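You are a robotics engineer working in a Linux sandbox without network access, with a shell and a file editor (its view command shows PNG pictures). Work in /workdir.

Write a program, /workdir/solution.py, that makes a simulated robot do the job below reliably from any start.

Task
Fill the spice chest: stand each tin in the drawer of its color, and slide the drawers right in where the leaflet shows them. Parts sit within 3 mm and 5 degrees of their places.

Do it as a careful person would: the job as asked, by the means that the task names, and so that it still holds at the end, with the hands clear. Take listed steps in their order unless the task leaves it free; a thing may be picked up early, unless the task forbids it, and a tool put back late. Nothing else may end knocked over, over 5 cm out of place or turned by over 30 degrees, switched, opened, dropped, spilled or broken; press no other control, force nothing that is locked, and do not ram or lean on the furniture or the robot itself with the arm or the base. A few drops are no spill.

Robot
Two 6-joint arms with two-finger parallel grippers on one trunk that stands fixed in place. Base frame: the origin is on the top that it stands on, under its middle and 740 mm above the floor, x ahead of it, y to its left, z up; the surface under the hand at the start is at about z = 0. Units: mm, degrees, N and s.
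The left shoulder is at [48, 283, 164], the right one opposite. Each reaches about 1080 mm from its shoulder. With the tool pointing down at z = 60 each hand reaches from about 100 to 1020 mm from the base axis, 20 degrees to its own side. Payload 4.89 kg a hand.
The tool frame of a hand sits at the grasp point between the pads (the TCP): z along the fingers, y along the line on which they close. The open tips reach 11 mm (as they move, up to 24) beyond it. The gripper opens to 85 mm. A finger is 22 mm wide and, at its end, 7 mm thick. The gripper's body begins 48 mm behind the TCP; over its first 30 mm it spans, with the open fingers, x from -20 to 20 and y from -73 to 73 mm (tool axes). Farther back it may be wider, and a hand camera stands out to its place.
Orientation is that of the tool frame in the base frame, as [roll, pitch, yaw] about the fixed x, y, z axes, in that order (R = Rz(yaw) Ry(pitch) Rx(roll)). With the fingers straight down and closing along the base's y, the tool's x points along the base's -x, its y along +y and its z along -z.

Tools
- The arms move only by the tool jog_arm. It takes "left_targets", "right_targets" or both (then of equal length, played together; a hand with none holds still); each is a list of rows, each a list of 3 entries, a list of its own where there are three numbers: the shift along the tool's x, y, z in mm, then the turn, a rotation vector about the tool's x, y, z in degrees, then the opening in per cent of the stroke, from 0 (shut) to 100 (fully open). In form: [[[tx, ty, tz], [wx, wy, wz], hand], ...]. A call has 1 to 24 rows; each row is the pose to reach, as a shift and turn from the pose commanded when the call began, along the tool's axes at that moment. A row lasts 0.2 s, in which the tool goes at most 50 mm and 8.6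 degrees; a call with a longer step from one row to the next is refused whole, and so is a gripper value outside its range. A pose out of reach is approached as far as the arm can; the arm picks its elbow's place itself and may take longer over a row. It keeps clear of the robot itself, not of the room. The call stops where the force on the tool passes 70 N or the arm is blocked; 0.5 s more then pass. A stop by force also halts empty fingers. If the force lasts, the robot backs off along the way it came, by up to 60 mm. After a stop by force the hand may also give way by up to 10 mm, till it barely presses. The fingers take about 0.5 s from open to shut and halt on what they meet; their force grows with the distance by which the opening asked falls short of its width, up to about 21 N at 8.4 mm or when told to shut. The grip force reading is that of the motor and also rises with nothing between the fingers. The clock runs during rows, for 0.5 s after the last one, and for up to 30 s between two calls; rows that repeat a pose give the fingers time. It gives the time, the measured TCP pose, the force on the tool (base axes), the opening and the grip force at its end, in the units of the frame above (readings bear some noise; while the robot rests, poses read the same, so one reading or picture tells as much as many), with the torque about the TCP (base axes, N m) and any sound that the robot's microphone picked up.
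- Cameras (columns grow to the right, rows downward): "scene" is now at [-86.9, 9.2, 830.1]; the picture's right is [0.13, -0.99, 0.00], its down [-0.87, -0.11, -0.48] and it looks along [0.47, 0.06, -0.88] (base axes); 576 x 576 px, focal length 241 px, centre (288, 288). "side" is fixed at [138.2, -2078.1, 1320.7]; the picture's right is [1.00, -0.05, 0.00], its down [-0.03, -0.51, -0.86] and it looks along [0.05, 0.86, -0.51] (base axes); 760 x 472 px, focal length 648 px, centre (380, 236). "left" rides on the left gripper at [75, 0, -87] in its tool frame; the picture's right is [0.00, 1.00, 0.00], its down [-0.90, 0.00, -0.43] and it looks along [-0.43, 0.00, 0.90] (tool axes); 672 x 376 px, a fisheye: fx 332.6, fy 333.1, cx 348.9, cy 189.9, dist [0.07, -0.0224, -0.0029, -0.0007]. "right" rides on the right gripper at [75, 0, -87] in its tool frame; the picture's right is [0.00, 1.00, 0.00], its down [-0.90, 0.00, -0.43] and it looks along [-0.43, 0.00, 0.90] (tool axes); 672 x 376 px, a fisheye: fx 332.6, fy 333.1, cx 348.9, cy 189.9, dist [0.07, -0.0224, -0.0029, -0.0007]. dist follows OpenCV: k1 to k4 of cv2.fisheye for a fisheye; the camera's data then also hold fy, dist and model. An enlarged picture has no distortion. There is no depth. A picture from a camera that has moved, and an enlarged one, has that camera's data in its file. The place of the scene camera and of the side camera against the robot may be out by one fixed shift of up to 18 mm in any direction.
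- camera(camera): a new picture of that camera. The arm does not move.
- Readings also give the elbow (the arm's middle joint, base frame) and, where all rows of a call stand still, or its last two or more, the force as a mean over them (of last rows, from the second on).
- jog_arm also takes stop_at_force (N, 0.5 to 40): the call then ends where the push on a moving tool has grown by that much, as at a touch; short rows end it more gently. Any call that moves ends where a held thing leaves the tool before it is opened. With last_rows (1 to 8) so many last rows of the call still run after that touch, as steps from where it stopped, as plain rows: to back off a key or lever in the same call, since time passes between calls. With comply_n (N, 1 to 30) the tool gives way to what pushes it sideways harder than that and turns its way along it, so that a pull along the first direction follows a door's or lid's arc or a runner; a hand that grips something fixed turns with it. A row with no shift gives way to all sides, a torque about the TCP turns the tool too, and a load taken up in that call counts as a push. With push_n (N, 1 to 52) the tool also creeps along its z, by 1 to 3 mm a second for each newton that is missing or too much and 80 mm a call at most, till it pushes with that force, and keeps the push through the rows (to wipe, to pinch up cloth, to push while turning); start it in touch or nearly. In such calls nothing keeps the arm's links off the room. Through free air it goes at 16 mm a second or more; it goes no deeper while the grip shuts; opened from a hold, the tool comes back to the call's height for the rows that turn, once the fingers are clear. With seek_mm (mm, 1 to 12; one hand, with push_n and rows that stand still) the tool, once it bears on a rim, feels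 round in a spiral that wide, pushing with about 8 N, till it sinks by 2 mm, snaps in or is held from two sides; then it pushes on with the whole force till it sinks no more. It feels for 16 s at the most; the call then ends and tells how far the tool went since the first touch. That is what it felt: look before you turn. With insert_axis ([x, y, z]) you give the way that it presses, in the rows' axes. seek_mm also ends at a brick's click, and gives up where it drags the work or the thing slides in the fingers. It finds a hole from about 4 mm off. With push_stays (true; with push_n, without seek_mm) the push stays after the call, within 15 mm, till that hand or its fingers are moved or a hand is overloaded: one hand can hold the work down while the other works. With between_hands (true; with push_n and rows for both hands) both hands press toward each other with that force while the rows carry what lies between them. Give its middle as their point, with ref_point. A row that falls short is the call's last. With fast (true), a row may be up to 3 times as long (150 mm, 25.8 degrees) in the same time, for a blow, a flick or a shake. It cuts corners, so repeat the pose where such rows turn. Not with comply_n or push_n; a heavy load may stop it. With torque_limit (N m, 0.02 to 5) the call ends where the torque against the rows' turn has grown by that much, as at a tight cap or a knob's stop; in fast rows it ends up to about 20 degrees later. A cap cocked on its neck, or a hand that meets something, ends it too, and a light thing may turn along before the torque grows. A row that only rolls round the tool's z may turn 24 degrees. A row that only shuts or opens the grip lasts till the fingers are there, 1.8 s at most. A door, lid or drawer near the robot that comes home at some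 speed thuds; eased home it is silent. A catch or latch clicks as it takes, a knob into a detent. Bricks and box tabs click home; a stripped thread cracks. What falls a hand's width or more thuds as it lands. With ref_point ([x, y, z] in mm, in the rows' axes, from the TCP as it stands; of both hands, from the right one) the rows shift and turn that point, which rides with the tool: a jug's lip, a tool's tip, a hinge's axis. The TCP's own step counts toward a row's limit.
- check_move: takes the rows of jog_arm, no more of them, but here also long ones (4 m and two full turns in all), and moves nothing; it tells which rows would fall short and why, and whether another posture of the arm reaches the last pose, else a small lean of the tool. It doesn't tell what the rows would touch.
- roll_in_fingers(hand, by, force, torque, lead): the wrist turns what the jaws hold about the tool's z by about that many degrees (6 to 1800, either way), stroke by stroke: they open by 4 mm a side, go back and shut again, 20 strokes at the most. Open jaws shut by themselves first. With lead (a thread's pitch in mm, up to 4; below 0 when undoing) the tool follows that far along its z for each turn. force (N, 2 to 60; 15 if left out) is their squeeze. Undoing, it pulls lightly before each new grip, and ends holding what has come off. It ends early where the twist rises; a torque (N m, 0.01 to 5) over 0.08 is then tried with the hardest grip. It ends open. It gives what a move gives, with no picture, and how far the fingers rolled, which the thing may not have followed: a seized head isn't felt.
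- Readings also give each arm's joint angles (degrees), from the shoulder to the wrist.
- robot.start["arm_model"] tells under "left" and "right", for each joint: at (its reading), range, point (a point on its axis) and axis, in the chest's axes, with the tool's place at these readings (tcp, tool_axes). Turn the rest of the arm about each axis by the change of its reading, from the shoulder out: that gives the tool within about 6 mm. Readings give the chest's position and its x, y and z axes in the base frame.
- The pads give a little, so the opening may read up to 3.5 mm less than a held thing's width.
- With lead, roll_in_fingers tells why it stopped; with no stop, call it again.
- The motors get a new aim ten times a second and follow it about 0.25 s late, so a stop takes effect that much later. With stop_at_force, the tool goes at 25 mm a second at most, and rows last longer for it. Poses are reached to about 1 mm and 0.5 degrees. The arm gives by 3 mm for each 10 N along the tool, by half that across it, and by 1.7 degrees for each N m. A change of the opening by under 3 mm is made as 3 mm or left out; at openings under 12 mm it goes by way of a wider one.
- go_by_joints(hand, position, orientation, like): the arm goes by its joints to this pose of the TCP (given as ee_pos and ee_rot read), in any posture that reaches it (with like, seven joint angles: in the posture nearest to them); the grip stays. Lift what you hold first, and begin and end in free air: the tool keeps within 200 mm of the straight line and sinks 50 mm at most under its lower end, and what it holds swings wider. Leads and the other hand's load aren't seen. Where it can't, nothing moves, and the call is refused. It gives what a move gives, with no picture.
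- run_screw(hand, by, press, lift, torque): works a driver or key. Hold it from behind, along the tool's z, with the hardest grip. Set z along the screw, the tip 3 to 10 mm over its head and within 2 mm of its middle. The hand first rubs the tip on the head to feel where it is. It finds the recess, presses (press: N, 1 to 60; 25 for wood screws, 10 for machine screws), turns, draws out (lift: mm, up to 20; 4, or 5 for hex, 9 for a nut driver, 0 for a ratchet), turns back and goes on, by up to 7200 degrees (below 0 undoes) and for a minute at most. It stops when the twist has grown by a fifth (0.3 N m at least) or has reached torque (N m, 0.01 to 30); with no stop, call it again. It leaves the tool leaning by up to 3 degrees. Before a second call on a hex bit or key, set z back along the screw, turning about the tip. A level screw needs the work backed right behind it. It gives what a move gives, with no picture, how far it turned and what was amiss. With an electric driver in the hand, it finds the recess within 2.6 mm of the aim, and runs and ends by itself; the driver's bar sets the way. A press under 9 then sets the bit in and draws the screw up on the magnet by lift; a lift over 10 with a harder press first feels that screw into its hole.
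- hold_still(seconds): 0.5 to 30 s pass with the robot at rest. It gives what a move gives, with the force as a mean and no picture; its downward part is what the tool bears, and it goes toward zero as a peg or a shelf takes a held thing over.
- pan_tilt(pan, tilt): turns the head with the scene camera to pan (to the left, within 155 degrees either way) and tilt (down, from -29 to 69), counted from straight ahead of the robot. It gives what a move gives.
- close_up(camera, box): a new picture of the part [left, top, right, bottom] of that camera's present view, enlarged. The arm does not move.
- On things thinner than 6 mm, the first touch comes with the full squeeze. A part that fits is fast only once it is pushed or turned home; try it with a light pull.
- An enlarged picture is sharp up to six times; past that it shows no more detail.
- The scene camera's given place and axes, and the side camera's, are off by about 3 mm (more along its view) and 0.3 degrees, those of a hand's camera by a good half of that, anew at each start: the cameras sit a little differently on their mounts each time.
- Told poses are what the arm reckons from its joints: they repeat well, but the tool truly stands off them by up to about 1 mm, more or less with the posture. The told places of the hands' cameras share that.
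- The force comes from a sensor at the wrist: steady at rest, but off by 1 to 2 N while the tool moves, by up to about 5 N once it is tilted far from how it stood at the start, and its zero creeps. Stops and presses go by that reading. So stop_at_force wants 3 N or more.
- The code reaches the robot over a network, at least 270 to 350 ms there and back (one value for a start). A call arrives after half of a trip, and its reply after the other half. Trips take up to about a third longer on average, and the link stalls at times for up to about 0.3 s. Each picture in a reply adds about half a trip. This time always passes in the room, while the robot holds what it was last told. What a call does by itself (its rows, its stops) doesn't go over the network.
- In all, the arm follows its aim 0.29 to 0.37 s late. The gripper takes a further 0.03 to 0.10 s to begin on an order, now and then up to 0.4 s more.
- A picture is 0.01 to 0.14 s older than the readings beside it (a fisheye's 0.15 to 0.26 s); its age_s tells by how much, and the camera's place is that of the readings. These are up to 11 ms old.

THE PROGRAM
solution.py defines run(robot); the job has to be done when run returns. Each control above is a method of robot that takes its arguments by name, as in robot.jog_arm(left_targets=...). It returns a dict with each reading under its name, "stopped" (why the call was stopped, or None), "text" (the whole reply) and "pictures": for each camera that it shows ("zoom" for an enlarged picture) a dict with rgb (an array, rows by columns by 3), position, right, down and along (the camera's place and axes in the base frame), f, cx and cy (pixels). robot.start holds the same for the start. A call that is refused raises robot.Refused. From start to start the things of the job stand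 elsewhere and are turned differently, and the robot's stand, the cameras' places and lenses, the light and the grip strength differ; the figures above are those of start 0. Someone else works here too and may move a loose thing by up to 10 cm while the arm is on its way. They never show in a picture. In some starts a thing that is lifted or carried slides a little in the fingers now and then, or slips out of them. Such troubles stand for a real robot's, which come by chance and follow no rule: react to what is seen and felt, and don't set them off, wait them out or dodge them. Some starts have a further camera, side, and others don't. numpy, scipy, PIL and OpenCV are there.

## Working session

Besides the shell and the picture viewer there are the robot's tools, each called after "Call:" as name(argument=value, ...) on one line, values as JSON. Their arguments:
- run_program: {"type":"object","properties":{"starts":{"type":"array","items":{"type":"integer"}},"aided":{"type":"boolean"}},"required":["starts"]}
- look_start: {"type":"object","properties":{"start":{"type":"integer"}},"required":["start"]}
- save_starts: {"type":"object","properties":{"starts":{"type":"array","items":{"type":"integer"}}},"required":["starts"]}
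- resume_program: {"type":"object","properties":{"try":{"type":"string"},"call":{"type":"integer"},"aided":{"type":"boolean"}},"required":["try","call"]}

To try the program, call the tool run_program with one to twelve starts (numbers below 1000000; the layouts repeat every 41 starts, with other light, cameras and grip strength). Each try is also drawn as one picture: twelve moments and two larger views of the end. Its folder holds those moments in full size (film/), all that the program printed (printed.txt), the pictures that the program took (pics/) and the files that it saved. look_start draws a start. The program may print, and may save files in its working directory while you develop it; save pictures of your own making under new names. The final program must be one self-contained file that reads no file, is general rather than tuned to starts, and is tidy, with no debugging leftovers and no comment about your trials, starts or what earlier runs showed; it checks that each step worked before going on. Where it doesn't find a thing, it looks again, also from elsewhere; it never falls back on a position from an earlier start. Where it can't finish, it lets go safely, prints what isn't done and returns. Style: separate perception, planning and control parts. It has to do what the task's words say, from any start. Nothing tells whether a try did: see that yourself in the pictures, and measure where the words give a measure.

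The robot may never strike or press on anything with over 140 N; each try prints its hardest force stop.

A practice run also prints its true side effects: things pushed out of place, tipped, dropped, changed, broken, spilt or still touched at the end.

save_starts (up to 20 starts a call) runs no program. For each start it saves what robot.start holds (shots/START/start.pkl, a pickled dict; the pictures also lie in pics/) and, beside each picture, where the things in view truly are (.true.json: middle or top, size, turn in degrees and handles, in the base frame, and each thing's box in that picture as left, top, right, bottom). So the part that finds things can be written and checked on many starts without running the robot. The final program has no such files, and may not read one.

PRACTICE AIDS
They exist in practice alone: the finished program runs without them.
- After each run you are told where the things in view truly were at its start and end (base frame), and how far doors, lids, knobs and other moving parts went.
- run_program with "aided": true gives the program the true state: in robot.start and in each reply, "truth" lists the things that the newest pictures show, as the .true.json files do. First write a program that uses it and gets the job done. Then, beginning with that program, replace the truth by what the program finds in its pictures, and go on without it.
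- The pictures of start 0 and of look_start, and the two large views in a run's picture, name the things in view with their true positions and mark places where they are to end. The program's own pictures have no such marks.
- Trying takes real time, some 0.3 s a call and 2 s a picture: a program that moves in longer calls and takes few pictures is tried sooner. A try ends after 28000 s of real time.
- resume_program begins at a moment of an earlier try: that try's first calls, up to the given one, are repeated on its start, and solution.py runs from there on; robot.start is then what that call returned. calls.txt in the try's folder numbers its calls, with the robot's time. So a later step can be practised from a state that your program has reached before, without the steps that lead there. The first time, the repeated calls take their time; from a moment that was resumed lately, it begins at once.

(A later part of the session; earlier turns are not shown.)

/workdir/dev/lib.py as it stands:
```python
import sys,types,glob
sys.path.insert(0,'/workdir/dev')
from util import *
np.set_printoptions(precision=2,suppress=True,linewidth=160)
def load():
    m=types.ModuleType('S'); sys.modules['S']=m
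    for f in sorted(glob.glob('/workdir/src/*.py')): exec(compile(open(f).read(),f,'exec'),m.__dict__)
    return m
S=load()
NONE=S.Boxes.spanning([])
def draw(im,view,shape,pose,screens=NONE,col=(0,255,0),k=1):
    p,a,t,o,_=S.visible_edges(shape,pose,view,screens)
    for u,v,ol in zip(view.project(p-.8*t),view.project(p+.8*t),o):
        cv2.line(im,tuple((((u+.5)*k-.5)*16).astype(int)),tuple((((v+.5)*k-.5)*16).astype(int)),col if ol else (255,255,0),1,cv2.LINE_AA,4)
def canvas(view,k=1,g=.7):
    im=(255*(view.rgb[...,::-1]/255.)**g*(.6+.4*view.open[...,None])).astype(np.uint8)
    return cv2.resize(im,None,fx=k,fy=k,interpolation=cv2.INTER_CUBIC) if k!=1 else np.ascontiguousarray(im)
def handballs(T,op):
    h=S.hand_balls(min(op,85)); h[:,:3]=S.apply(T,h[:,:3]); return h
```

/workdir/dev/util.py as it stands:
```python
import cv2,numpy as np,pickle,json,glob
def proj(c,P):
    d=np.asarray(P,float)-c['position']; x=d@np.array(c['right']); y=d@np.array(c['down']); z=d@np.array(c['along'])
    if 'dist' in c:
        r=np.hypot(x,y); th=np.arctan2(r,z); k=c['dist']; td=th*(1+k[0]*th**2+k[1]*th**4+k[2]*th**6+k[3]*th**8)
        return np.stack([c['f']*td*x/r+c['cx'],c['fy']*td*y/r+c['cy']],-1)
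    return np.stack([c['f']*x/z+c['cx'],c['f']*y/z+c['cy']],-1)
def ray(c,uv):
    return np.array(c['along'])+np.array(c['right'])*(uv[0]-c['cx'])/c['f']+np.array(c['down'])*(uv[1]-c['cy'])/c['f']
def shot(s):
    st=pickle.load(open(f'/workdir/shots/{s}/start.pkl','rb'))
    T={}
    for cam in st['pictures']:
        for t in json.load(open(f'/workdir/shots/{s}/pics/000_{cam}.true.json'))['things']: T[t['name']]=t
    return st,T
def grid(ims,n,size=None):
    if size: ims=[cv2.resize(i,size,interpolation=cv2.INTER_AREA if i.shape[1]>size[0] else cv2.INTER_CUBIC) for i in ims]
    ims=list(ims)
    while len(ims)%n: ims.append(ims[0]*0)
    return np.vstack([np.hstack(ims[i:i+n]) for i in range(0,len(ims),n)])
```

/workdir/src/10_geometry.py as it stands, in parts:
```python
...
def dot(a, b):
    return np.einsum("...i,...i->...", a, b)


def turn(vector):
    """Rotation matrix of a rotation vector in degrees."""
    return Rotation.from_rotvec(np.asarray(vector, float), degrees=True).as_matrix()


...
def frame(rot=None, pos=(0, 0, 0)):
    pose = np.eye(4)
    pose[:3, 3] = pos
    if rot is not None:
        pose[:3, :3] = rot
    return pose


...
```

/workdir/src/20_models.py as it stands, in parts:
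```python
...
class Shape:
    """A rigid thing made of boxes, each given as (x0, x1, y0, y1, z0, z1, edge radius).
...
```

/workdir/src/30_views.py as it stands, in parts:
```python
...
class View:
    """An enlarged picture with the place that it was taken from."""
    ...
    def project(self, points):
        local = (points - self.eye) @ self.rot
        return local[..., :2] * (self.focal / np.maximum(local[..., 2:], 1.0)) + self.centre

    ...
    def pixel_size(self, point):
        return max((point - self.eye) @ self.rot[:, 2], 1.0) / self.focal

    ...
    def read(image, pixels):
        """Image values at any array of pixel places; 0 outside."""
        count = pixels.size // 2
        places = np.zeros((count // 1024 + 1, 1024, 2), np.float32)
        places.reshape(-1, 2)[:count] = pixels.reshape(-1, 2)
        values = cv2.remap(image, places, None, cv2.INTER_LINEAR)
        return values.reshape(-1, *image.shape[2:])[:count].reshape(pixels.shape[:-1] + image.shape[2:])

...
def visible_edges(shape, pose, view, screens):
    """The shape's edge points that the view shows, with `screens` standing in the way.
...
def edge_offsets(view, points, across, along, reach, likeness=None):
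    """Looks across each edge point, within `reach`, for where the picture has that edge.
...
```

View /tmp/a.png

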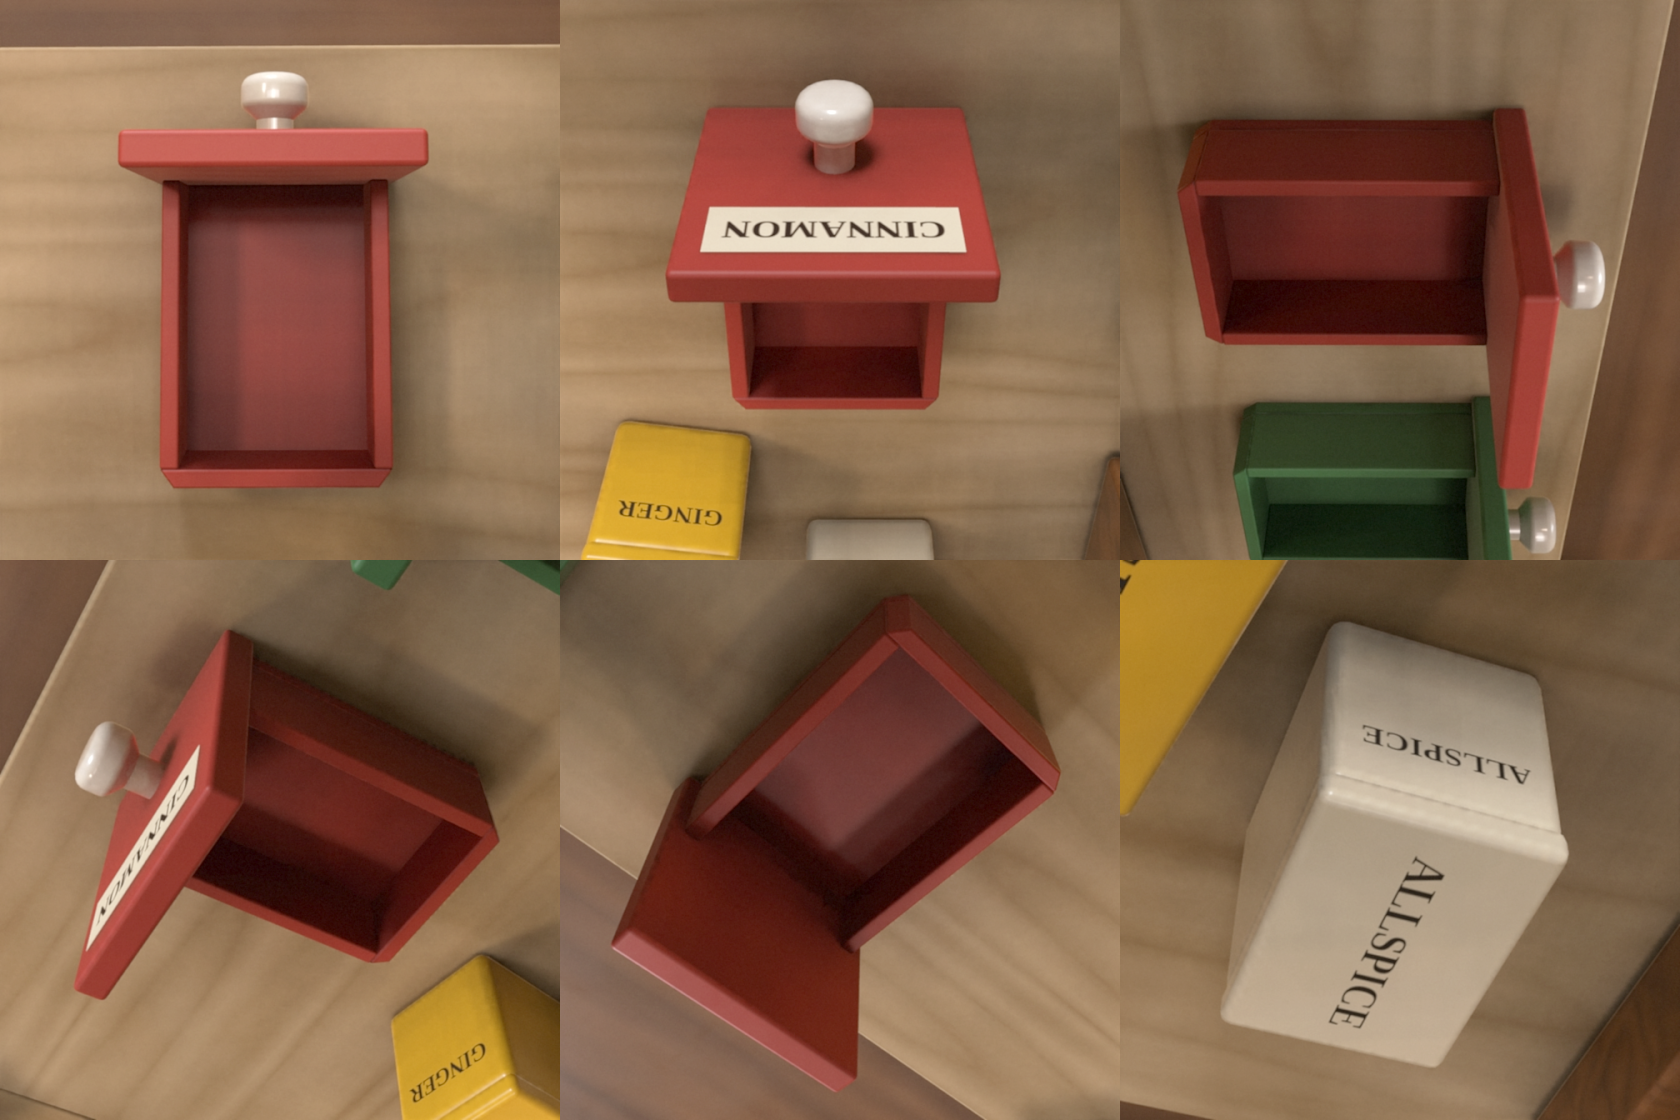

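View /tmp/b.png

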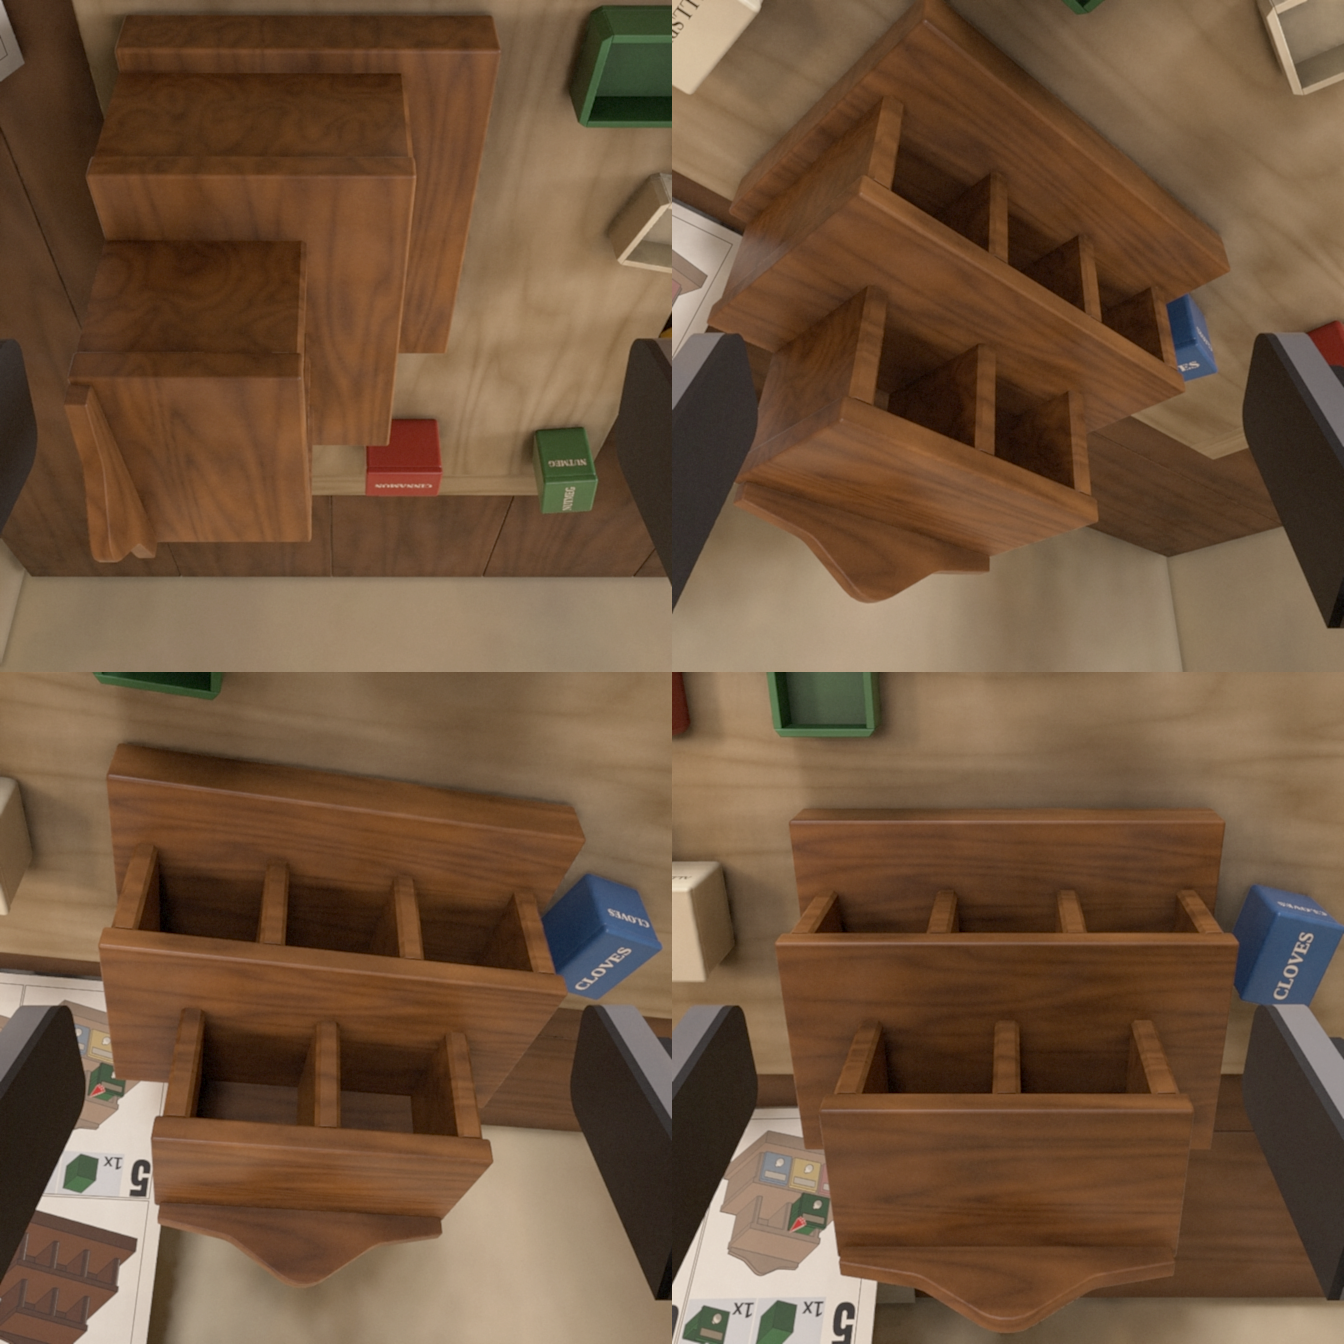

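```bash
cd /workdir && cat > dev/dims.py <<'E'
import sys; sys.path.insert(0,'/workdir/dev')
from lib import *
from scipy.optimize import least_squares
V=pickle.load(open('runs/006_start13/views.pkl','rb'))
views=[S.View(v,handballs(v['tool'],v['width'])) for v in V]
P=dict(pz=25,f1=44,f2=82,sf=42,rf=80,sb=156,z1=84,z2=93,z3=151,z4=160,pitch=63,post=4.5,sw=102,rw=72,wb=154)
names=list(P)
def pts(p):
    g=p; o=[]
    W=1.5*g['pitch']+g['post']; W2=g['pitch']+g['post']
    o+=[(10,(0,-112,g['pz']),(499,49)),(10,(0,-112,0),(492,16)),(10,(156,-112,g['pz']),(115,49)),(10,(156,-112,0),(125,16)),(10,(0,112,g['pz']),(445,352)),
     (10,(g['wb'],-W,g['pz']),(124,74)),(10,(g['f1'],-W,g['pz']),(402,74)),(10,(g['sf'],-g['sw'],g['z1']),(412,157)),(10,(g['sb'],-g['sw'],g['z1']),(90,157)),
     (10,(g['sf'],-g['sw'],g['z2']),(414,176)),(10,(g['sb'],-g['sw'],g['z2']),(87,176)),(10,(g['sf'],g['sw'],g['z2']),(390,445)),
     (10,(g['wb'],-W2,g['z2']),(104,241)),(10,(g['f2'],-W2,g['z2']),(305,241)),(10,(g['rf'],-g['rw'],g['z3']),(303,353)),(10,(g['rf'],-g['rw'],g['z4']),(305,377)),(10,(g['rf'],g['rw'],g['z4']),(310,541))]
    q=[((0,-112,g['pz']),(791,822)),((0,112,g['pz']),(1224,822)),((0,-112,0),(802,810)),((0,112,0),(1216,810))]
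    for k,(a,b,v) in enumerate([(820,835,892),(938,955,891),(1058,1076,890),(1177,1195,890)]):
        y=(k-1.5)*g['pitch']; q+=[((g['f1'],y-g['post'],g['pz']),(a,v)),((g['f1'],y+g['post'],g['pz']),(b,v))]
    for k,(a,b,v) in enumerate([(863,883,1021),(999,1019,1021),(1132,1152,1020)]):
        y=(k-1)*g['pitch']; q+=[((g['f2'],y-g['post'],g['z2']),(a,v)),((g['f2'],y+g['post'],g['z2']),(b,v))]
    q+=[((g['sf'],-g['sw'],g['z1']),(781,934)),((g['sf'],g['sw'],g['z1']),(1236,933)),((g['sf'],-g['sw'],g['z2']),(777,942)),((g['sf'],g['sw'],g['z2']),(1238,941)),
        ((g['rf'],-g['rw'],g['z3']),(825,1094)),((g['rf'],g['rw'],g['z3']),(1189,1094)),((g['rf'],-g['rw'],g['z4']),(821,1109)),((g['rf'],g['rw'],g['z4']),(1193,1110))]
    return o+[(13,a,(b[0]-672,b[1]-672)) for a,b in q]
def res(x):
    p=dict(zip(names,x)); r=[]
    for i,X,uv in pts(p):
        r+=list(views[i].project(np.array(X)+(331,100,14)+views[i].rot@x[-3:])-uv)
    return np.array(r)
r=least_squares(res,list(P.values())+[0,0,0]); print(dict(zip(names,r.x.round(1))),r.x[-3:],np.abs(r.fun).mean(),np.abs(r.fun).max())
E
python3 dev/dims.py
```

```text
{'pz': np.float64(24.0), 'f1': np.float64(38.7), 'f2': np.float64(78.7), 'sf': np.float64(37.9), 'rf': np.float64(77.7), 'sb': np.float64(156.3), 'z1': np.float64(78.7), 'z2': np.float64(88.0), 'z3': np.float64(141.9), 'z4': np.float64(151.1), 'pitch': np.float64(63.8), 'post': np.float64(4.5), 'sw': np.float64(104.3), 'rw': np.float64(72.3), 'wb': np.float64(156.0)} [-0.71  3.86 -4.19] 1.068820155608766 4.717093682746508
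```

```bash
cd /workdir && cat > dev/dims.py <<'E'
import sys; sys.path.insert(0,'/workdir/dev')
from lib import *
V=pickle.load(open('runs/006_start13/views.pkl','rb'))
views=[S.View(v,handballs(v['tool'],v['width'])) for v in V]
base=[(v.eye.copy(),v.rot.copy()) for v in views]
def chest(g):
    def tier(front,floor,top,bays):
        posts=[(front,g['wb'],y-g['post'],y+g['post'],floor,top,1.0) for y in (np.arange(bays+1)-bays/2)*g['pitch']]
        return posts+[(front+72,g['wb'],-bays/2*g['pitch']+g['post'],bays/2*g['pitch']-g['post'],floor,top,0)]
    return S.Shape([(0,g['pb'],-g['pw'],g['pw'],0,g['pz'],1.5),(g['sf'],g['wb'],-g['sw'],g['sw'],g['z1'],g['z2'],1.5),(g['rf'],g['wb'],-g['rw'],g['rw'],g['z3'],g['z4'],1.5)]+tier(g['f1'],g['pz'],g['z1'],3)+tier(g['f2'],g['z2'],g['z3'],2),
        trim=[(146,156,-70,70,g['z4'],165),(146,156,-40,40,165,186)],spacing=3.07)
def drawer(g):
    return S.Shape([(-g['pt'],0,-g['pw'],g['pw'],0,g['ph'],1.0),(0,g['il'],g['iw'],g['ow'],0,g['h'],.4),(0,g['il'],-g['ow'],-g['iw'],0,g['h'],.4),(g['il'],g['ol'],-g['bw'],g['bw'],0,g['h'],.4),(0,g['il'],-g['iw'],g['iw'],0,g['fl'],0)],
       [(-23,-14,-7,7,15,29),(-14,-g['pt'],-4,4,18,26),(g['il'],g['il']+2,-g['ow']+.5,g['ow']-.5,0,g['h'])],spacing=1.53)
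def tin(g):
    return S.Shape([(-g['bl'],g['bl'],-g['bw'],g['bw'],0,g['z'],2.0),(-g['l'],g['l'],-g['w'],g['w'],g['z'],g['h'],1.5)],spacing=1.53)
T=[[chest,dict(pb=156,pw=112,pz=24,f1=39,f2=79,sf=38,rf=78,z1=79,z2=88,z3=142,z4=151,pitch=64,post=4.5,sw=104,rw=72,wb=156),[331,100,0],range(10,15)],
   [drawer,dict(pt=6,pw=28.5,ph=57,il=62,ol=66,iw=21.5,ow=25.5,bw=23,h=26,fl=4),[246-21.5,-90,0],range(1,6)],
   [tin,dict(bl=26.4,bw=18.4,z=38,l=27,w=19,h=44),[389,-80,0],range(6,10)]]
truth={t['name']:t for t in V[6]['truth']}; print(truth['allspice tin']); T[2][2][2]=truth['allspice tin']['yaw']+90
print([t for t in V[1]['truth'] if t['name'].startswith('red sp')])
cam=np.array([-.7,3.0,-3,0,0,0.]); per=np.zeros((15,6))
def setcam():
    for i,(v,(e,R)) in enumerate(zip(views,base)):
        c=cam+per[i]; v.eye=e+R@c[:3]; v.rot=R@S.turn(c[3:])
def pose(p): return S.frame(S.turn(p[2]*S.Z),(p[0],p[1],14))
for reach in (3,3,2,2,1.5,1.2,1,1,.8,.8):
    setcam(); n=96+sum(len(t[1])+3 for t in T); A=[];b=[];w=[]; k=96
    for f,g,p,ids in T:
        sh=f(g); d=[(f({**g,m:g[m]+1e-4}).spine-sh.spine)/1e-4 for m in g]; Pz=pose(p)
        for i in ids:
            v=views[i]; pt,ac,al,ol,ix=S.visible_edges(sh,Pz,v,NONE); off,cl=S.edge_offsets(v,pt,ac,al,reach)
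            J=np.zeros((len(pt),n))
            for j,dd in enumerate(d): J[:,k+j]=S.dot(dd[ix]@Pz[:3,:3].T,ac)
            J[:,k+len(g):k+len(g)+2]=ac[:,:2]; J[:,k+len(g)+2]=np.cross(pt-Pz[:3,3],ac)[:,2]*np.pi/180
            c=np.hstack([-ac@v.rot,-np.cross(pt-v.eye,ac)@v.rot*np.pi/180]); J[:,:6]=c; J[:,6+6*i:12+6*i]=c
            A.append(J);b.append(off);w.append(cl)
        k+=len(g)+3
    A=np.vstack(A);b=np.concatenate(b);w0=np.concatenate(w)/.7**2
    pr=np.zeros(n)+1e-2; cur=np.zeros(n); pr[:6]=1/np.array([3,3,4,.3,.3,.3])**2; cur[:6]=cam; pr[6:96]=np.tile(1/np.array([.2,.2,.2,.03,.03,.03])**2,15); cur[6:96]=per.ravel()
    x=np.zeros(n)
    for s in (1,.5,.3,.3):
        w=w0/(1+((b-A@x)/(s*reach))**2); x=np.linalg.solve((A.T*w)@A+np.diag(pr),A.T@(w*b)-pr*cur)
    cam+=x[:6]; per+=x[6:96].reshape(15,6); k=96
    for f,g,p,ids in T:
        for j,m in enumerate(g): g[m]+=x[k+j]
        for j in range(3): p[j]+=x[k+len(g)+j]
        k+=len(g)+3
    print(reach,cam,np.sqrt((w*(b-A@x)**2).sum()/w.sum()).round(2))
for f,g,p,ids in T: print({m:round(float(x),1) for m,x in g.items()},np.array(p))
print(per[1:])
setcam(); ims=[]
for f,g,p,ids in T:
    for i in ids: im=canvas(views[i]); draw(im,views[i],f(g),pose(p)); ims.append(im)
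cv2.imwrite('/tmp/a.png',grid([ims[i] for i in (0,1,2,7,9,11)],3,(620,620)))
E
python3 dev/dims.py
```

```text
{'name': 'allspice tin', 'centre': [389.0, -80.0, 36.0], 'size': [38.0, 54.0, 44.0], 'yaw': -90.0, 'tilt': 0, 'foot_top_z': [14.0, 58.0]}
[{'name': 'red spice drawer', 'centre': [246.0, -90.0, 43.0], 'size': [57.0, 89.0, 57.0], 'yaw': -90.0, 'tilt': 0, 'foot_top_z': [14.0, 71.0]}]Traceback (most recent call last):
  File "/workdir/dev/dims.py", line 30, in <module>
    sh=f(g); d=[(f({**g,m:g[m]+1e-4}).spine-sh.spine)/1e-4 for m in g]; Pz=pose(p)
                 ~~~~~~~~~~~~~~~~~~~~~~~~~~^~~~~~~~~
ValueError: operands could not be broadcast together with shapes (919,3) (923,3) 
```

View /tmp/a.png

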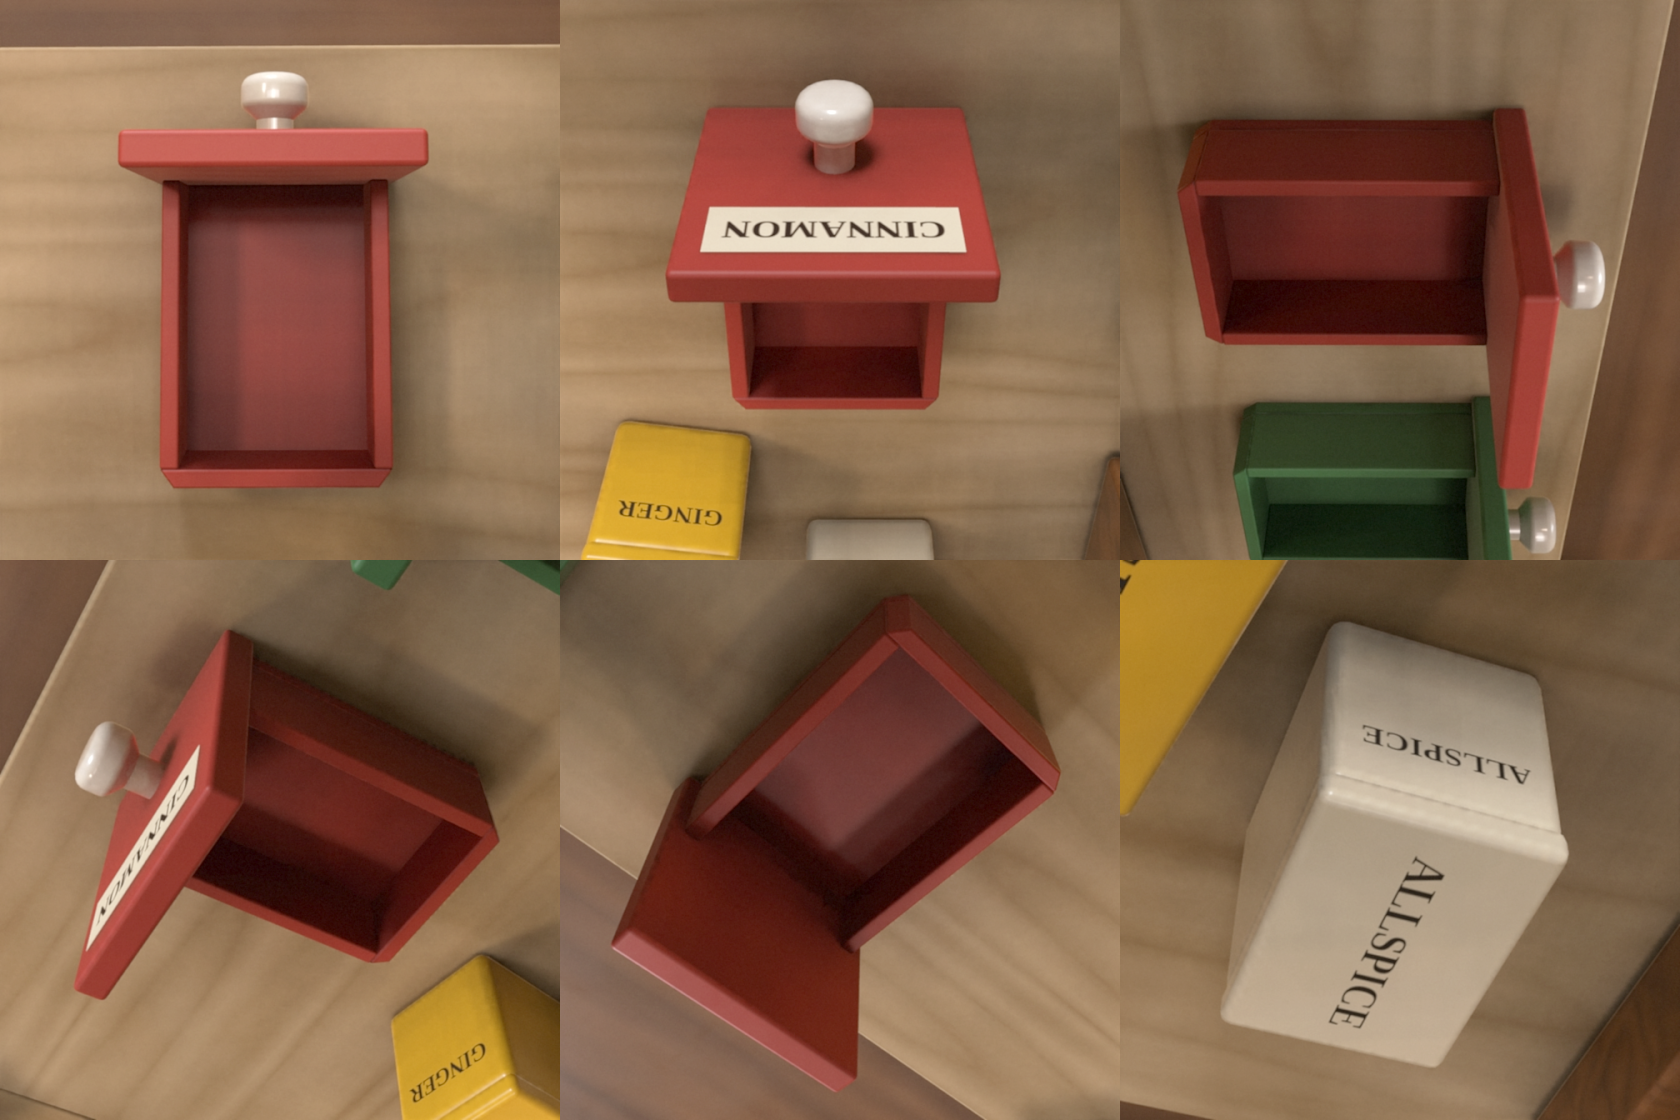

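```bash
cd /workdir && sed -i 's/1e-4/1e-7/g' dev/dims.py && sed -i 's/^cam=np.array/rng=np.random.default_rng(0)\nfor t in T:\n    for m in t[1]: t[1][m]+=rng.normal()*.02\ncam=np.array/' dev/dims.py && python3 dev/dims.py | tail -n +3
```

```text
3 [ 1.85  3.29 -9.4   0.33 -0.32  0.43] 0.73
3 [  2.64   1.73 -14.82   0.41  -0.39   0.41] 0.61
2 [  2.89   1.36 -11.55   0.48  -0.43   0.37] 0.41
2 [ 2.92  0.93 -9.65  0.52 -0.42  0.34] 0.4
1.5 [ 2.48  1.24 -7.64  0.61 -0.31  0.27] 0.31
1.2 [ 2.16  1.54 -5.12  0.66 -0.25  0.15] 0.25
1 [ 2.26  1.43 -3.64  0.64 -0.27  0.15] 0.22
1 [ 2.36  1.01 -2.31  0.56 -0.29  0.2 ] 0.22
0.8 [ 2.33  0.71 -1.19  0.51 -0.28  0.21] 0.19
0.8 [ 2.32  0.64 -0.98  0.51 -0.28  0.23] 0.19
{'pb': 158.9, 'pw': 113.3, 'pz': 17.8, 'f1': 41.2, 'f2': 82.0, 'sf': 38.2, 'rf': 79.5, 'z1': 72.4, 'z2': 83.0, 'z3': 135.9, 'z4': 146.0, 'pitch': 64.5, 'post': 6.0, 'sw': 108.0, 'rw': 75.4, 'wb': 159.4} [329.44  99.88  -0.03]
{'pt': 6.8, 'pw': 27.8, 'ph': 52.6, 'il': 63.9, 'ol': 68.1, 'iw': 23.5, 'ow': 23.8, 'bw': 21.0, 'h': 22.1, 'fl': -0.1} [223.63 -89.03  -0.16]
{'bl': 26.6, 'bw': 19.4, 'z': 32.6, 'l': 28.6, 'w': 19.8, 'h': 44.9} [389.48 -80.23  -0.13]
[[-0.22 -0.02  0.07  0.01 -0.02  0.01]
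 [-0.51 -0.36 -0.02  0.02 -0.05  0.01]
 [ 0.03  1.13 -0.04 -0.09  0.   -0.01]
 [-0.04 -0.09  0.04  0.01 -0.   -0.01]
 [ 0.44 -0.19 -0.08  0.01  0.03  0.  ]
 [ 0.17  0.13 -0.05 -0.01  0.01 -0.  ]
 [-0.21 -0.07 -0.01  0.01 -0.02  0.  ]
 [ 0.35 -0.07  0.06  0.01  0.03 -0.  ]
 [-0.12 -0.21  0.02  0.02 -0.01  0.  ]
 [-0.   -0.3   0.03  0.03  0.01 -0.01]
 [-0.15  0.06 -0.06 -0.02 -0.02  0.02]
 [-0.04  0.22 -0.14 -0.03 -0.01  0.01]
 [ 0.17 -0.03  0.18  0.02  0.02 -0.01]
 [ 0.16 -0.2   0.01  0.01  0.02 -0.  ]]
```

```bash
cd /workdir && cp dev/dims.py dev/dims_edges.py && cat > dev/dims.py <<'E'
import sys; sys.path.insert(0,'/workdir/dev')
from lib import *
from scipy.optimize import least_squares
V=pickle.load(open('runs/006_start13/views.pkl','rb'))
views=[S.View(v,handballs(v['tool'],v['width'])) for v in V]
base=[(v.eye.copy(),v.rot.copy()) for v in views]
P=dict(pz=25,f1=44,f2=82,sf=42,rf=80,z1=84,z2=93,z3=151,z4=160,pitch=63,post=4.5,sw=102,rw=72,pt=6,il=62,ol=66,iw=21.5,ow=25.5,bw=23,h=26,fl=4,dx=224.5,dy=-90,cx=331,cy=100,tx=389,ty=-80)
names=list(P)
def pts(p):
    g=dict(p,sb=156,wb=156); o=[]
    W=1.5*g['pitch']+g['post']; W2=g['pitch']+g['post']
    o+=[(10,(0,-112,g['pz']),(499,49)),(10,(0,-112,0),(492,16)),(10,(156,-112,g['pz']),(115,49)),(10,(156,-112,0),(125,16)),(10,(0,112,g['pz']),(445,352)),
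     (10,(g['wb'],-W,g['pz']),(124,74)),(10,(g['f1'],-W,g['pz']),(402,74)),(10,(g['sf'],-g['sw'],g['z1']),(412,157)),(10,(g['sb'],-g['sw'],g['z1']),(90,157)),
     (10,(g['sf'],-g['sw'],g['z2']),(414,176)),(10,(g['sb'],-g['sw'],g['z2']),(87,176)),(10,(g['sf'],g['sw'],g['z2']),(390,445)),
     (10,(g['wb'],-W2,g['z2']),(104,241)),(10,(g['f2'],-W2,g['z2']),(305,241)),(10,(g['rf'],-g['rw'],g['z3']),(303,353)),(10,(g['rf'],-g['rw'],g['z4']),(305,377)),(10,(g['rf'],g['rw'],g['z4']),(310,541))]
    q=[((0,-112,g['pz']),(791,822)),((0,112,g['pz']),(1224,822)),((0,-112,0),(802,810)),((0,112,0),(1216,810))]
    for k,(a,b,v) in enumerate([(820,835,892),(938,955,891),(1058,1076,890),(1177,1195,890)]):
        y=(k-1.5)*g['pitch']; q+=[((g['f1'],y-g['post'],g['pz']),(a,v)),((g['f1'],y+g['post'],g['pz']),(b,v))]
    for k,(a,b,v) in enumerate([(863,883,1021),(999,1019,1021),(1132,1152,1020)]):
        y=(k-1)*g['pitch']; q+=[((g['f2'],y-g['post'],g['z2']),(a,v)),((g['f2'],y+g['post'],g['z2']),(b,v))]
    q+=[((g['sf'],-g['sw'],g['z1']),(781,934)),((g['sf'],g['sw'],g['z1']),(1236,933)),((g['sf'],-g['sw'],g['z2']),(777,942)),((g['sf'],g['sw'],g['z2']),(1238,941)),
        ((g['rf'],-g['rw'],g['z3']),(825,1094)),((g['rf'],g['rw'],g['z3']),(1189,1094)),((g['rf'],-g['rw'],g['z4']),(821,1109)),((g['rf'],g['rw'],g['z4']),(1193,1110))]
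    o+=[(13,a,(b[0]-672,b[1]-672)) for a,b in q]
    o=[(i,np.array(a)+(g['cx'],g['cy'],14),b) for i,a,b in o]
    d=[]
    def pair(i,x,y,z,a,b): d.extend([(i,(x,-y,z),a),(i,(x,y,z),b)])
    pt,il,ol,iw,ow,bw,h,fl=[g[k] for k in 'pt il ol iw ow bw h fl'.split()]
    pair(1,-pt,28.5,57,(118.5,129),(428.5,128));pair(1,0,28.5,57,(118,166),(429,165));pair(1,0,ow,h,(163,181),(388,180));pair(1,0,iw,h,(180,181),(370,180))
    pair(1,il,ow,h,(161,468),(392,467));pair(1,il,iw,h,(179,468),(375,467));pair(1,ol,bw,h,(174,487),(381,487))
    pair(2,0,28.5,57,(667,302),(999,302));pair(2,-pt,28.5,57,(665,273),(1002,273));pair(2,-pt,28.5,0,(708,108),(961,108));pair(2,il,ow,h,(733,398),(938,398));pair(2,il,iw,h,(749,398),(921,398));pair(2,ol,bw,h,(745,409),(927,409));pair(2,il,iw,fl,(755,347),(917,347))
    d+=[(3,(0,-28.5,0),(1494,109)),(3,(-pt,-28.5,0),(1523,109)),(3,(0,-28.5,57),(1519,294)),(3,(-pt,-28.5,57),(1559,296)),(3,(0,28.5,57),(1501,488)),(3,(-pt,28.5,57),(1532,488)),(3,(il,-ow,0),(1210,121)),(3,(il,-ow,h),(1197,181)),(3,(0,-ow,h),(1498,181)),(3,(il,-iw,h),(1197,195)),(3,(il,iw,h),(1223,335)),(3,(il,ow,h),(1223,343))]
    d+=[(5,(0,-28.5,57),(611-560,945-560)),(5,(0,28.5,57),(858-560,1078-560))][:0]
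    o+=[(i,np.array(a)+(g['dx'],g['dy'],14),((b[0]-560*(i-1)+.5)*1.2-.5,(b[1]+.5)*1.2-.5)) for i,a,b in d]
    return o
def res(x,show=False):
    p=dict(zip(names,x)); r=[]; c=x[len(names):]
    for v,(e,R) in zip(views,base): v.eye=e+R@c[:3]; v.rot=R@S.turn(c[3:6])
    for i,X,uv in pts(p):
        e=(views[i].project(X)-uv)*views[i].pixel_size(X)/.4; r+=list(e)
        if show and np.abs(e).max()>2: print(i,uv,e*.4)
    return np.array(r+list(c/(3,3,4,.3,.3,.3))+[(p['cx']-331)/.4,(p['cy']-100)/.4,(p['dy']+90)/.4,(p['dx']+p['ol']-44.5-246)/.5])
r=least_squares(res,list(P.values())+[0]*6,loss='soft_l1'); print({k:float(v) for k,v in zip(names,r.x.round(1))},r.x[-6:],np.abs(r.fun).mean()*.4); res(r.x,True)
E
python3 dev/dims.py
```

```text
{'pz': 24.8, 'f1': 38.4, 'f2': 78.8, 'sf': 37.6, 'rf': 77.9, 'z1': 80.0, 'z2': 89.1, 'z3': 143.5, 'z4': 152.3, 'pitch': 63.9, 'post': 4.6, 'sw': 104.1, 'rw': 72.0, 'pt': 6.7, 'il': 62.3, 'ol': 66.3, 'iw': 21.1, 'ow': 25.0, 'bw': 22.3, 'h': 21.6, 'fl': 4.5, 'dx': 223.9, 'dy': -90.2, 'cx': 331.4, 'cy': 100.2, 'tx': 456.5, 'ty': -7.6} [ 2.12 -0.1   2.85  0.49 -0.22  0.22] 0.32512446650110793
10 (445, 352) [0.19 1.03]
10 (124, 74) [-1.53 -0.44]
10 (390, 445) [-0.73  0.86]
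10 (104, 241) [ 0.87 -0.33]
10 (305, 377) [-1.36 -0.16]
13 (130, 138) [ 1.08 -0.05]
13 (544, 138) [-3.01 -0.73]
13 (163, 220) [ 1.6  -0.41]
13 (266, 219) [ 0.82 -0.03]
13 (283, 219) [ 0.86 -0.06]
13 (347, 349) [-0.81 -0.22]
13 (564, 261) [-1.69 -0.12]
```

```bash
cd /workdir && python3 - <<'E'
s=open('dev/dims_edges.py').read()
import re
s=s.replace("dict(pb=156,pw=112,pz=24,f1=39,f2=79,sf=38,rf=78,z1=79,z2=88,z3=142,z4=151,pitch=64,post=4.5,sw=104,rw=72,wb=156)","dict(pb=156,pw=112,pz=25,f1=39,f2=79,sf=38,rf=78,z1=80,z2=89,z3=143.5,z4=152.5,pitch=64,post=4.5,sw=104,rw=72,wb=156)")
s=s.replace("dict(pt=6,pw=28.5,ph=57,il=62,ol=66,iw=21.5,ow=25.5,bw=23,h=26,fl=4),[246-21.5,-90,0]","dict(pt=6.7,pw=28.5,ph=57,il=62,ol=66,iw=21,ow=25,bw=22.3,h=22,fl=4),[224,-90.2,0]")
s=s.replace("cam=np.array([-.7,3.0,-3,0,0,0.])","cam=np.array([2.1,-.1,2.85,.49,-.22,.22])").replace("(3,3,2,2,1.5,1.2,1,1,.8,.8)","(1.2,1.2,1,1,.8,.8,.8,.8)")
s=s.replace("    x=np.zeros(n)\n","""    k=96
    for f,g,p,ids in T:
        for j,m in enumerate(g):
            fix={(chest,'pb'):156,(chest,'pw'):112,(drawer,'pw'):28.5,(drawer,'ph'):57,(tin,'l'):27,(tin,'w'):19,(tin,'h'):44}.get((f,m))
            if fix: pr[k+j]=1/.05**2; cur[k+j]=g[m]-fix
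        k+=len(g)+3
    x=np.zeros(n)
""")
s=s.replace("(-23,-14,-7,7,15,29),(-14,-g['pt'],-4,4,18,26)","(-23,-14,-7,7,15,29),(-14,-g['pt'],-4,4,18,26)").replace("1.5),(g['sf']","1.0),(g['sf']").replace("g['z2'],1.5)","g['z2'],1.0)").replace("g['z4'],1.5)","g['z4'],1.0)")
open('dev/dims_edges.py','w').write(s)
E
python3 dev/dims_edges.py | tail -n +3
```

```text
1.2 [ 1.88 -0.57  4.98  0.31 -0.17  0.06] 0.24
1.2 [ 1.91 -0.45  5.27  0.34 -0.18  0.06] 0.23
1 [ 1.86 -0.35  5.28  0.36 -0.17  0.04] 0.21
1 [ 1.83 -0.27  5.33  0.38 -0.16  0.02] 0.21
0.8 [ 1.8  -0.23  5.27  0.38 -0.16 -0.  ] 0.18
0.8 [ 1.8  -0.21  5.26  0.39 -0.16 -0.01] 0.18
0.8 [ 1.8  -0.2   5.26  0.39 -0.16 -0.02] 0.18
0.8 [ 1.79 -0.19  5.25  0.39 -0.16 -0.02] 0.18
{'pb': 156.0, 'pw': 112.0, 'pz': 24.9, 'f1': 39.4, 'f2': 79.4, 'sf': 37.2, 'rf': 77.1, 'z1': 79.2, 'z2': 89.1, 'z3': 142.4, 'z4': 152.1, 'pitch': 63.6, 'post': 5.8, 'sw': 103.9, 'rw': 71.9, 'wb': 155.8} [331.63 100.21   0.14]
{'pt': 6.7, 'pw': 28.5, 'ph': 57.0, 'il': 61.8, 'ol': 65.7, 'iw': 20.9, 'ow': 24.8, 'bw': 22.2, 'h': 21.6, 'fl': 4.2} [224.1  -90.3    0.09]
{'bl': 26.8, 'bw': 18.8, 'z': 38.4, 'l': 27.0, 'w': 19.0, 'h': 44.0} [389.01 -80.39   0.19]
[[ 0.22  0.24  0.04 -0.01  0.02 -0.  ]
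 [-0.13 -0.01 -0.03 -0.   -0.01  0.  ]
 [ 0.18  0.07 -0.24 -0.01  0.01  0.  ]
 [-0.17  0.07 -0.01 -0.01 -0.01 -0.  ]
 [-0.02 -0.31  0.18  0.02 -0.   -0.01]
 [-0.01  0.17  0.05 -0.01 -0.   -0.  ]
 [-0.19 -0.08 -0.06  0.01 -0.02  0.  ]
 [ 0.04  0.18 -0.05 -0.01  0.    0.  ]
 [-0.08  0.17 -0.03 -0.01 -0.01 -0.  ]
 [-0.1  -0.09 -0.1   0.02  0.01 -0.  ]
 [-0.08 -0.25 -0.01  0.04 -0.01  0.01]
 [-0.01 -0.14 -0.07  0.02 -0.01  0.  ]
 [ 0.2  -0.02  0.34 -0.02  0.02 -0.02]
 [ 0.15  0.01 -0.01  0.01  0.02  0.  ]]
```

View /tmp/a.png

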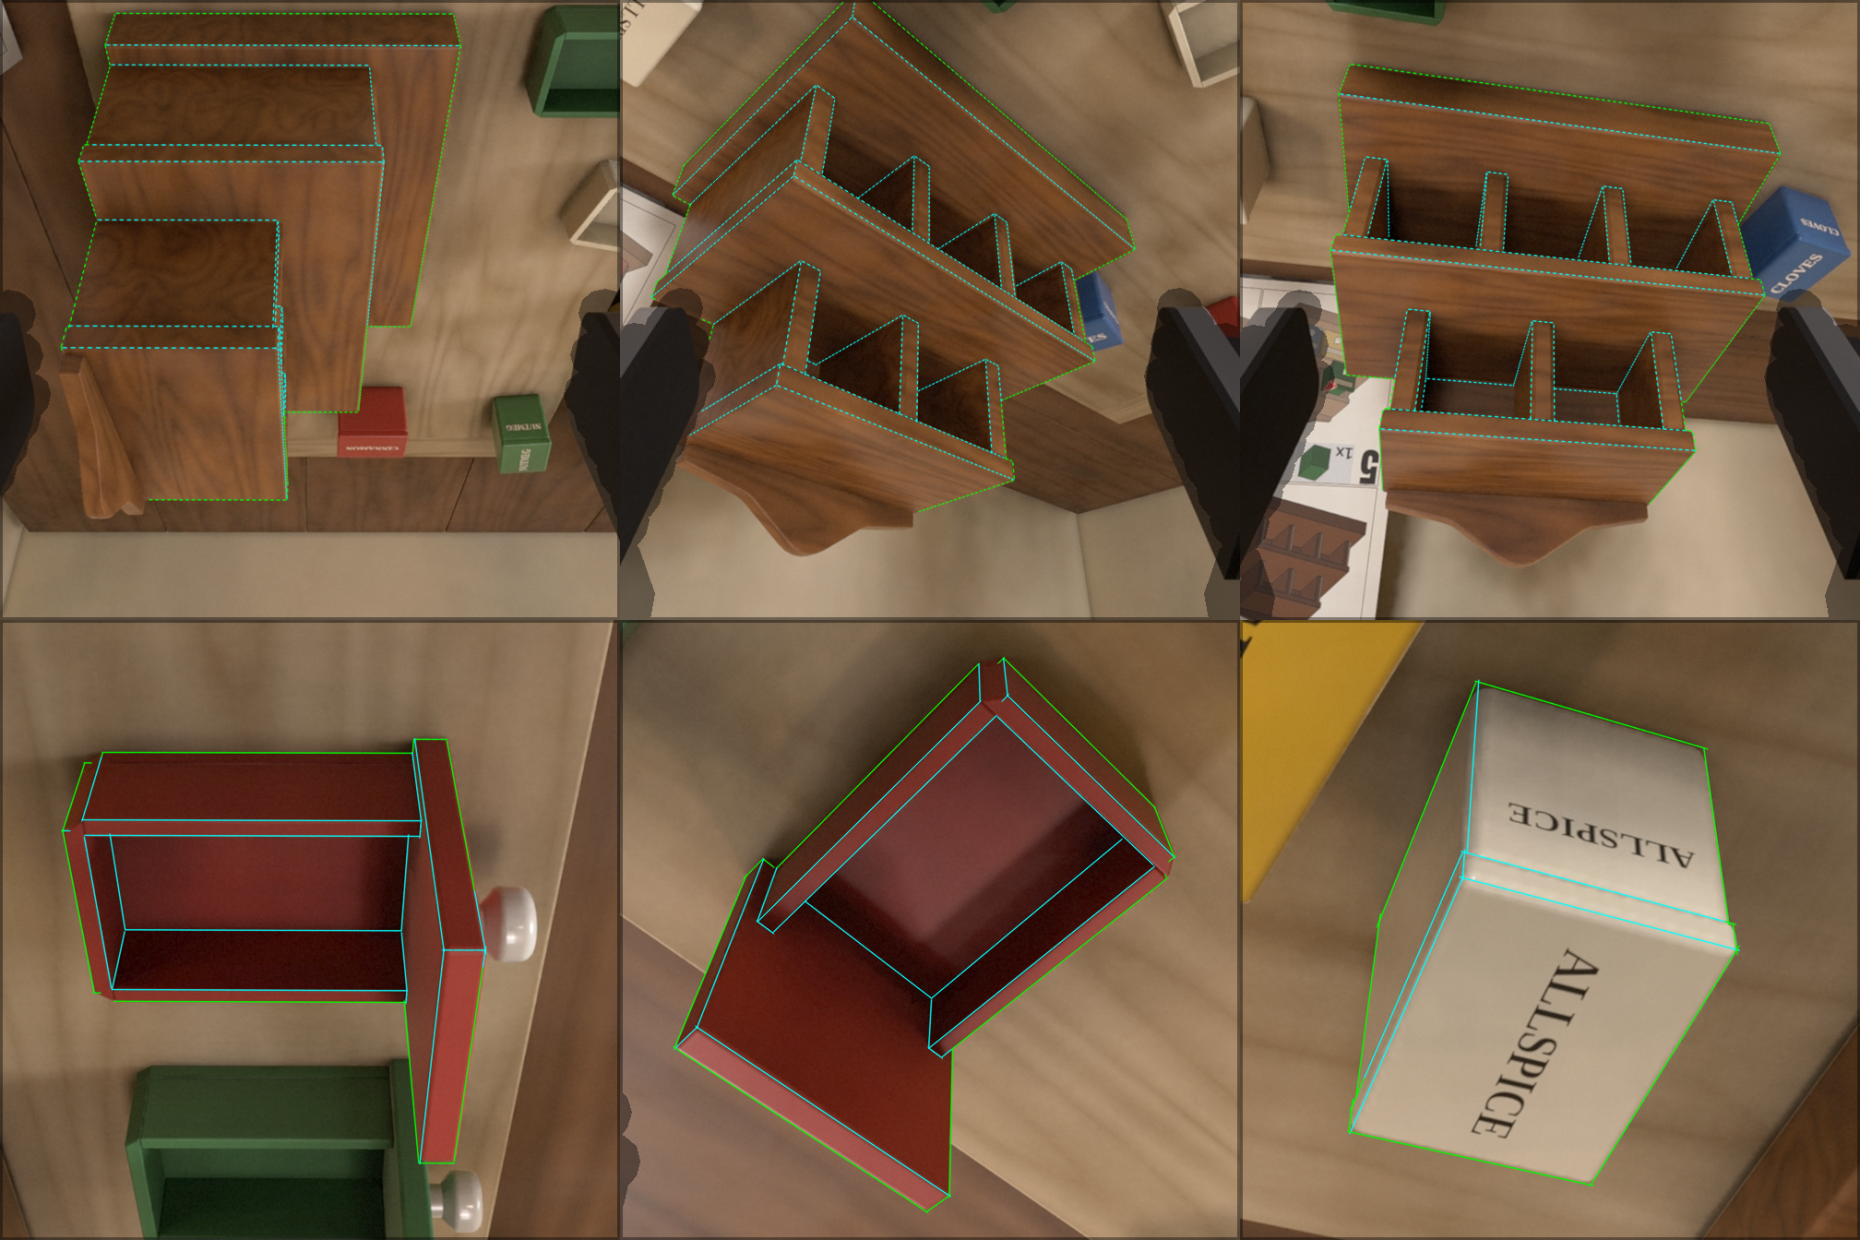

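```bash
cd /workdir
cat > /tmp/a.py <<'E'
import sys; sys.path.insert(0,'/workdir/dev')
from lib import *
V=pickle.load(open('runs/008_start0/views.pkl','rb'))
V2=pickle.load(open('runs/008_start31/views.pkl','rb'))
ims=[(255*(v['rgb'][...,::-1]/255.)**.7).astype(np.uint8) for v in (V[1],V2[1])]
cv2.imwrite('/tmp/a.png',grid(ims,2,(900,900)))
E
python3 /tmp/a.py
```

```text
(no output)
```

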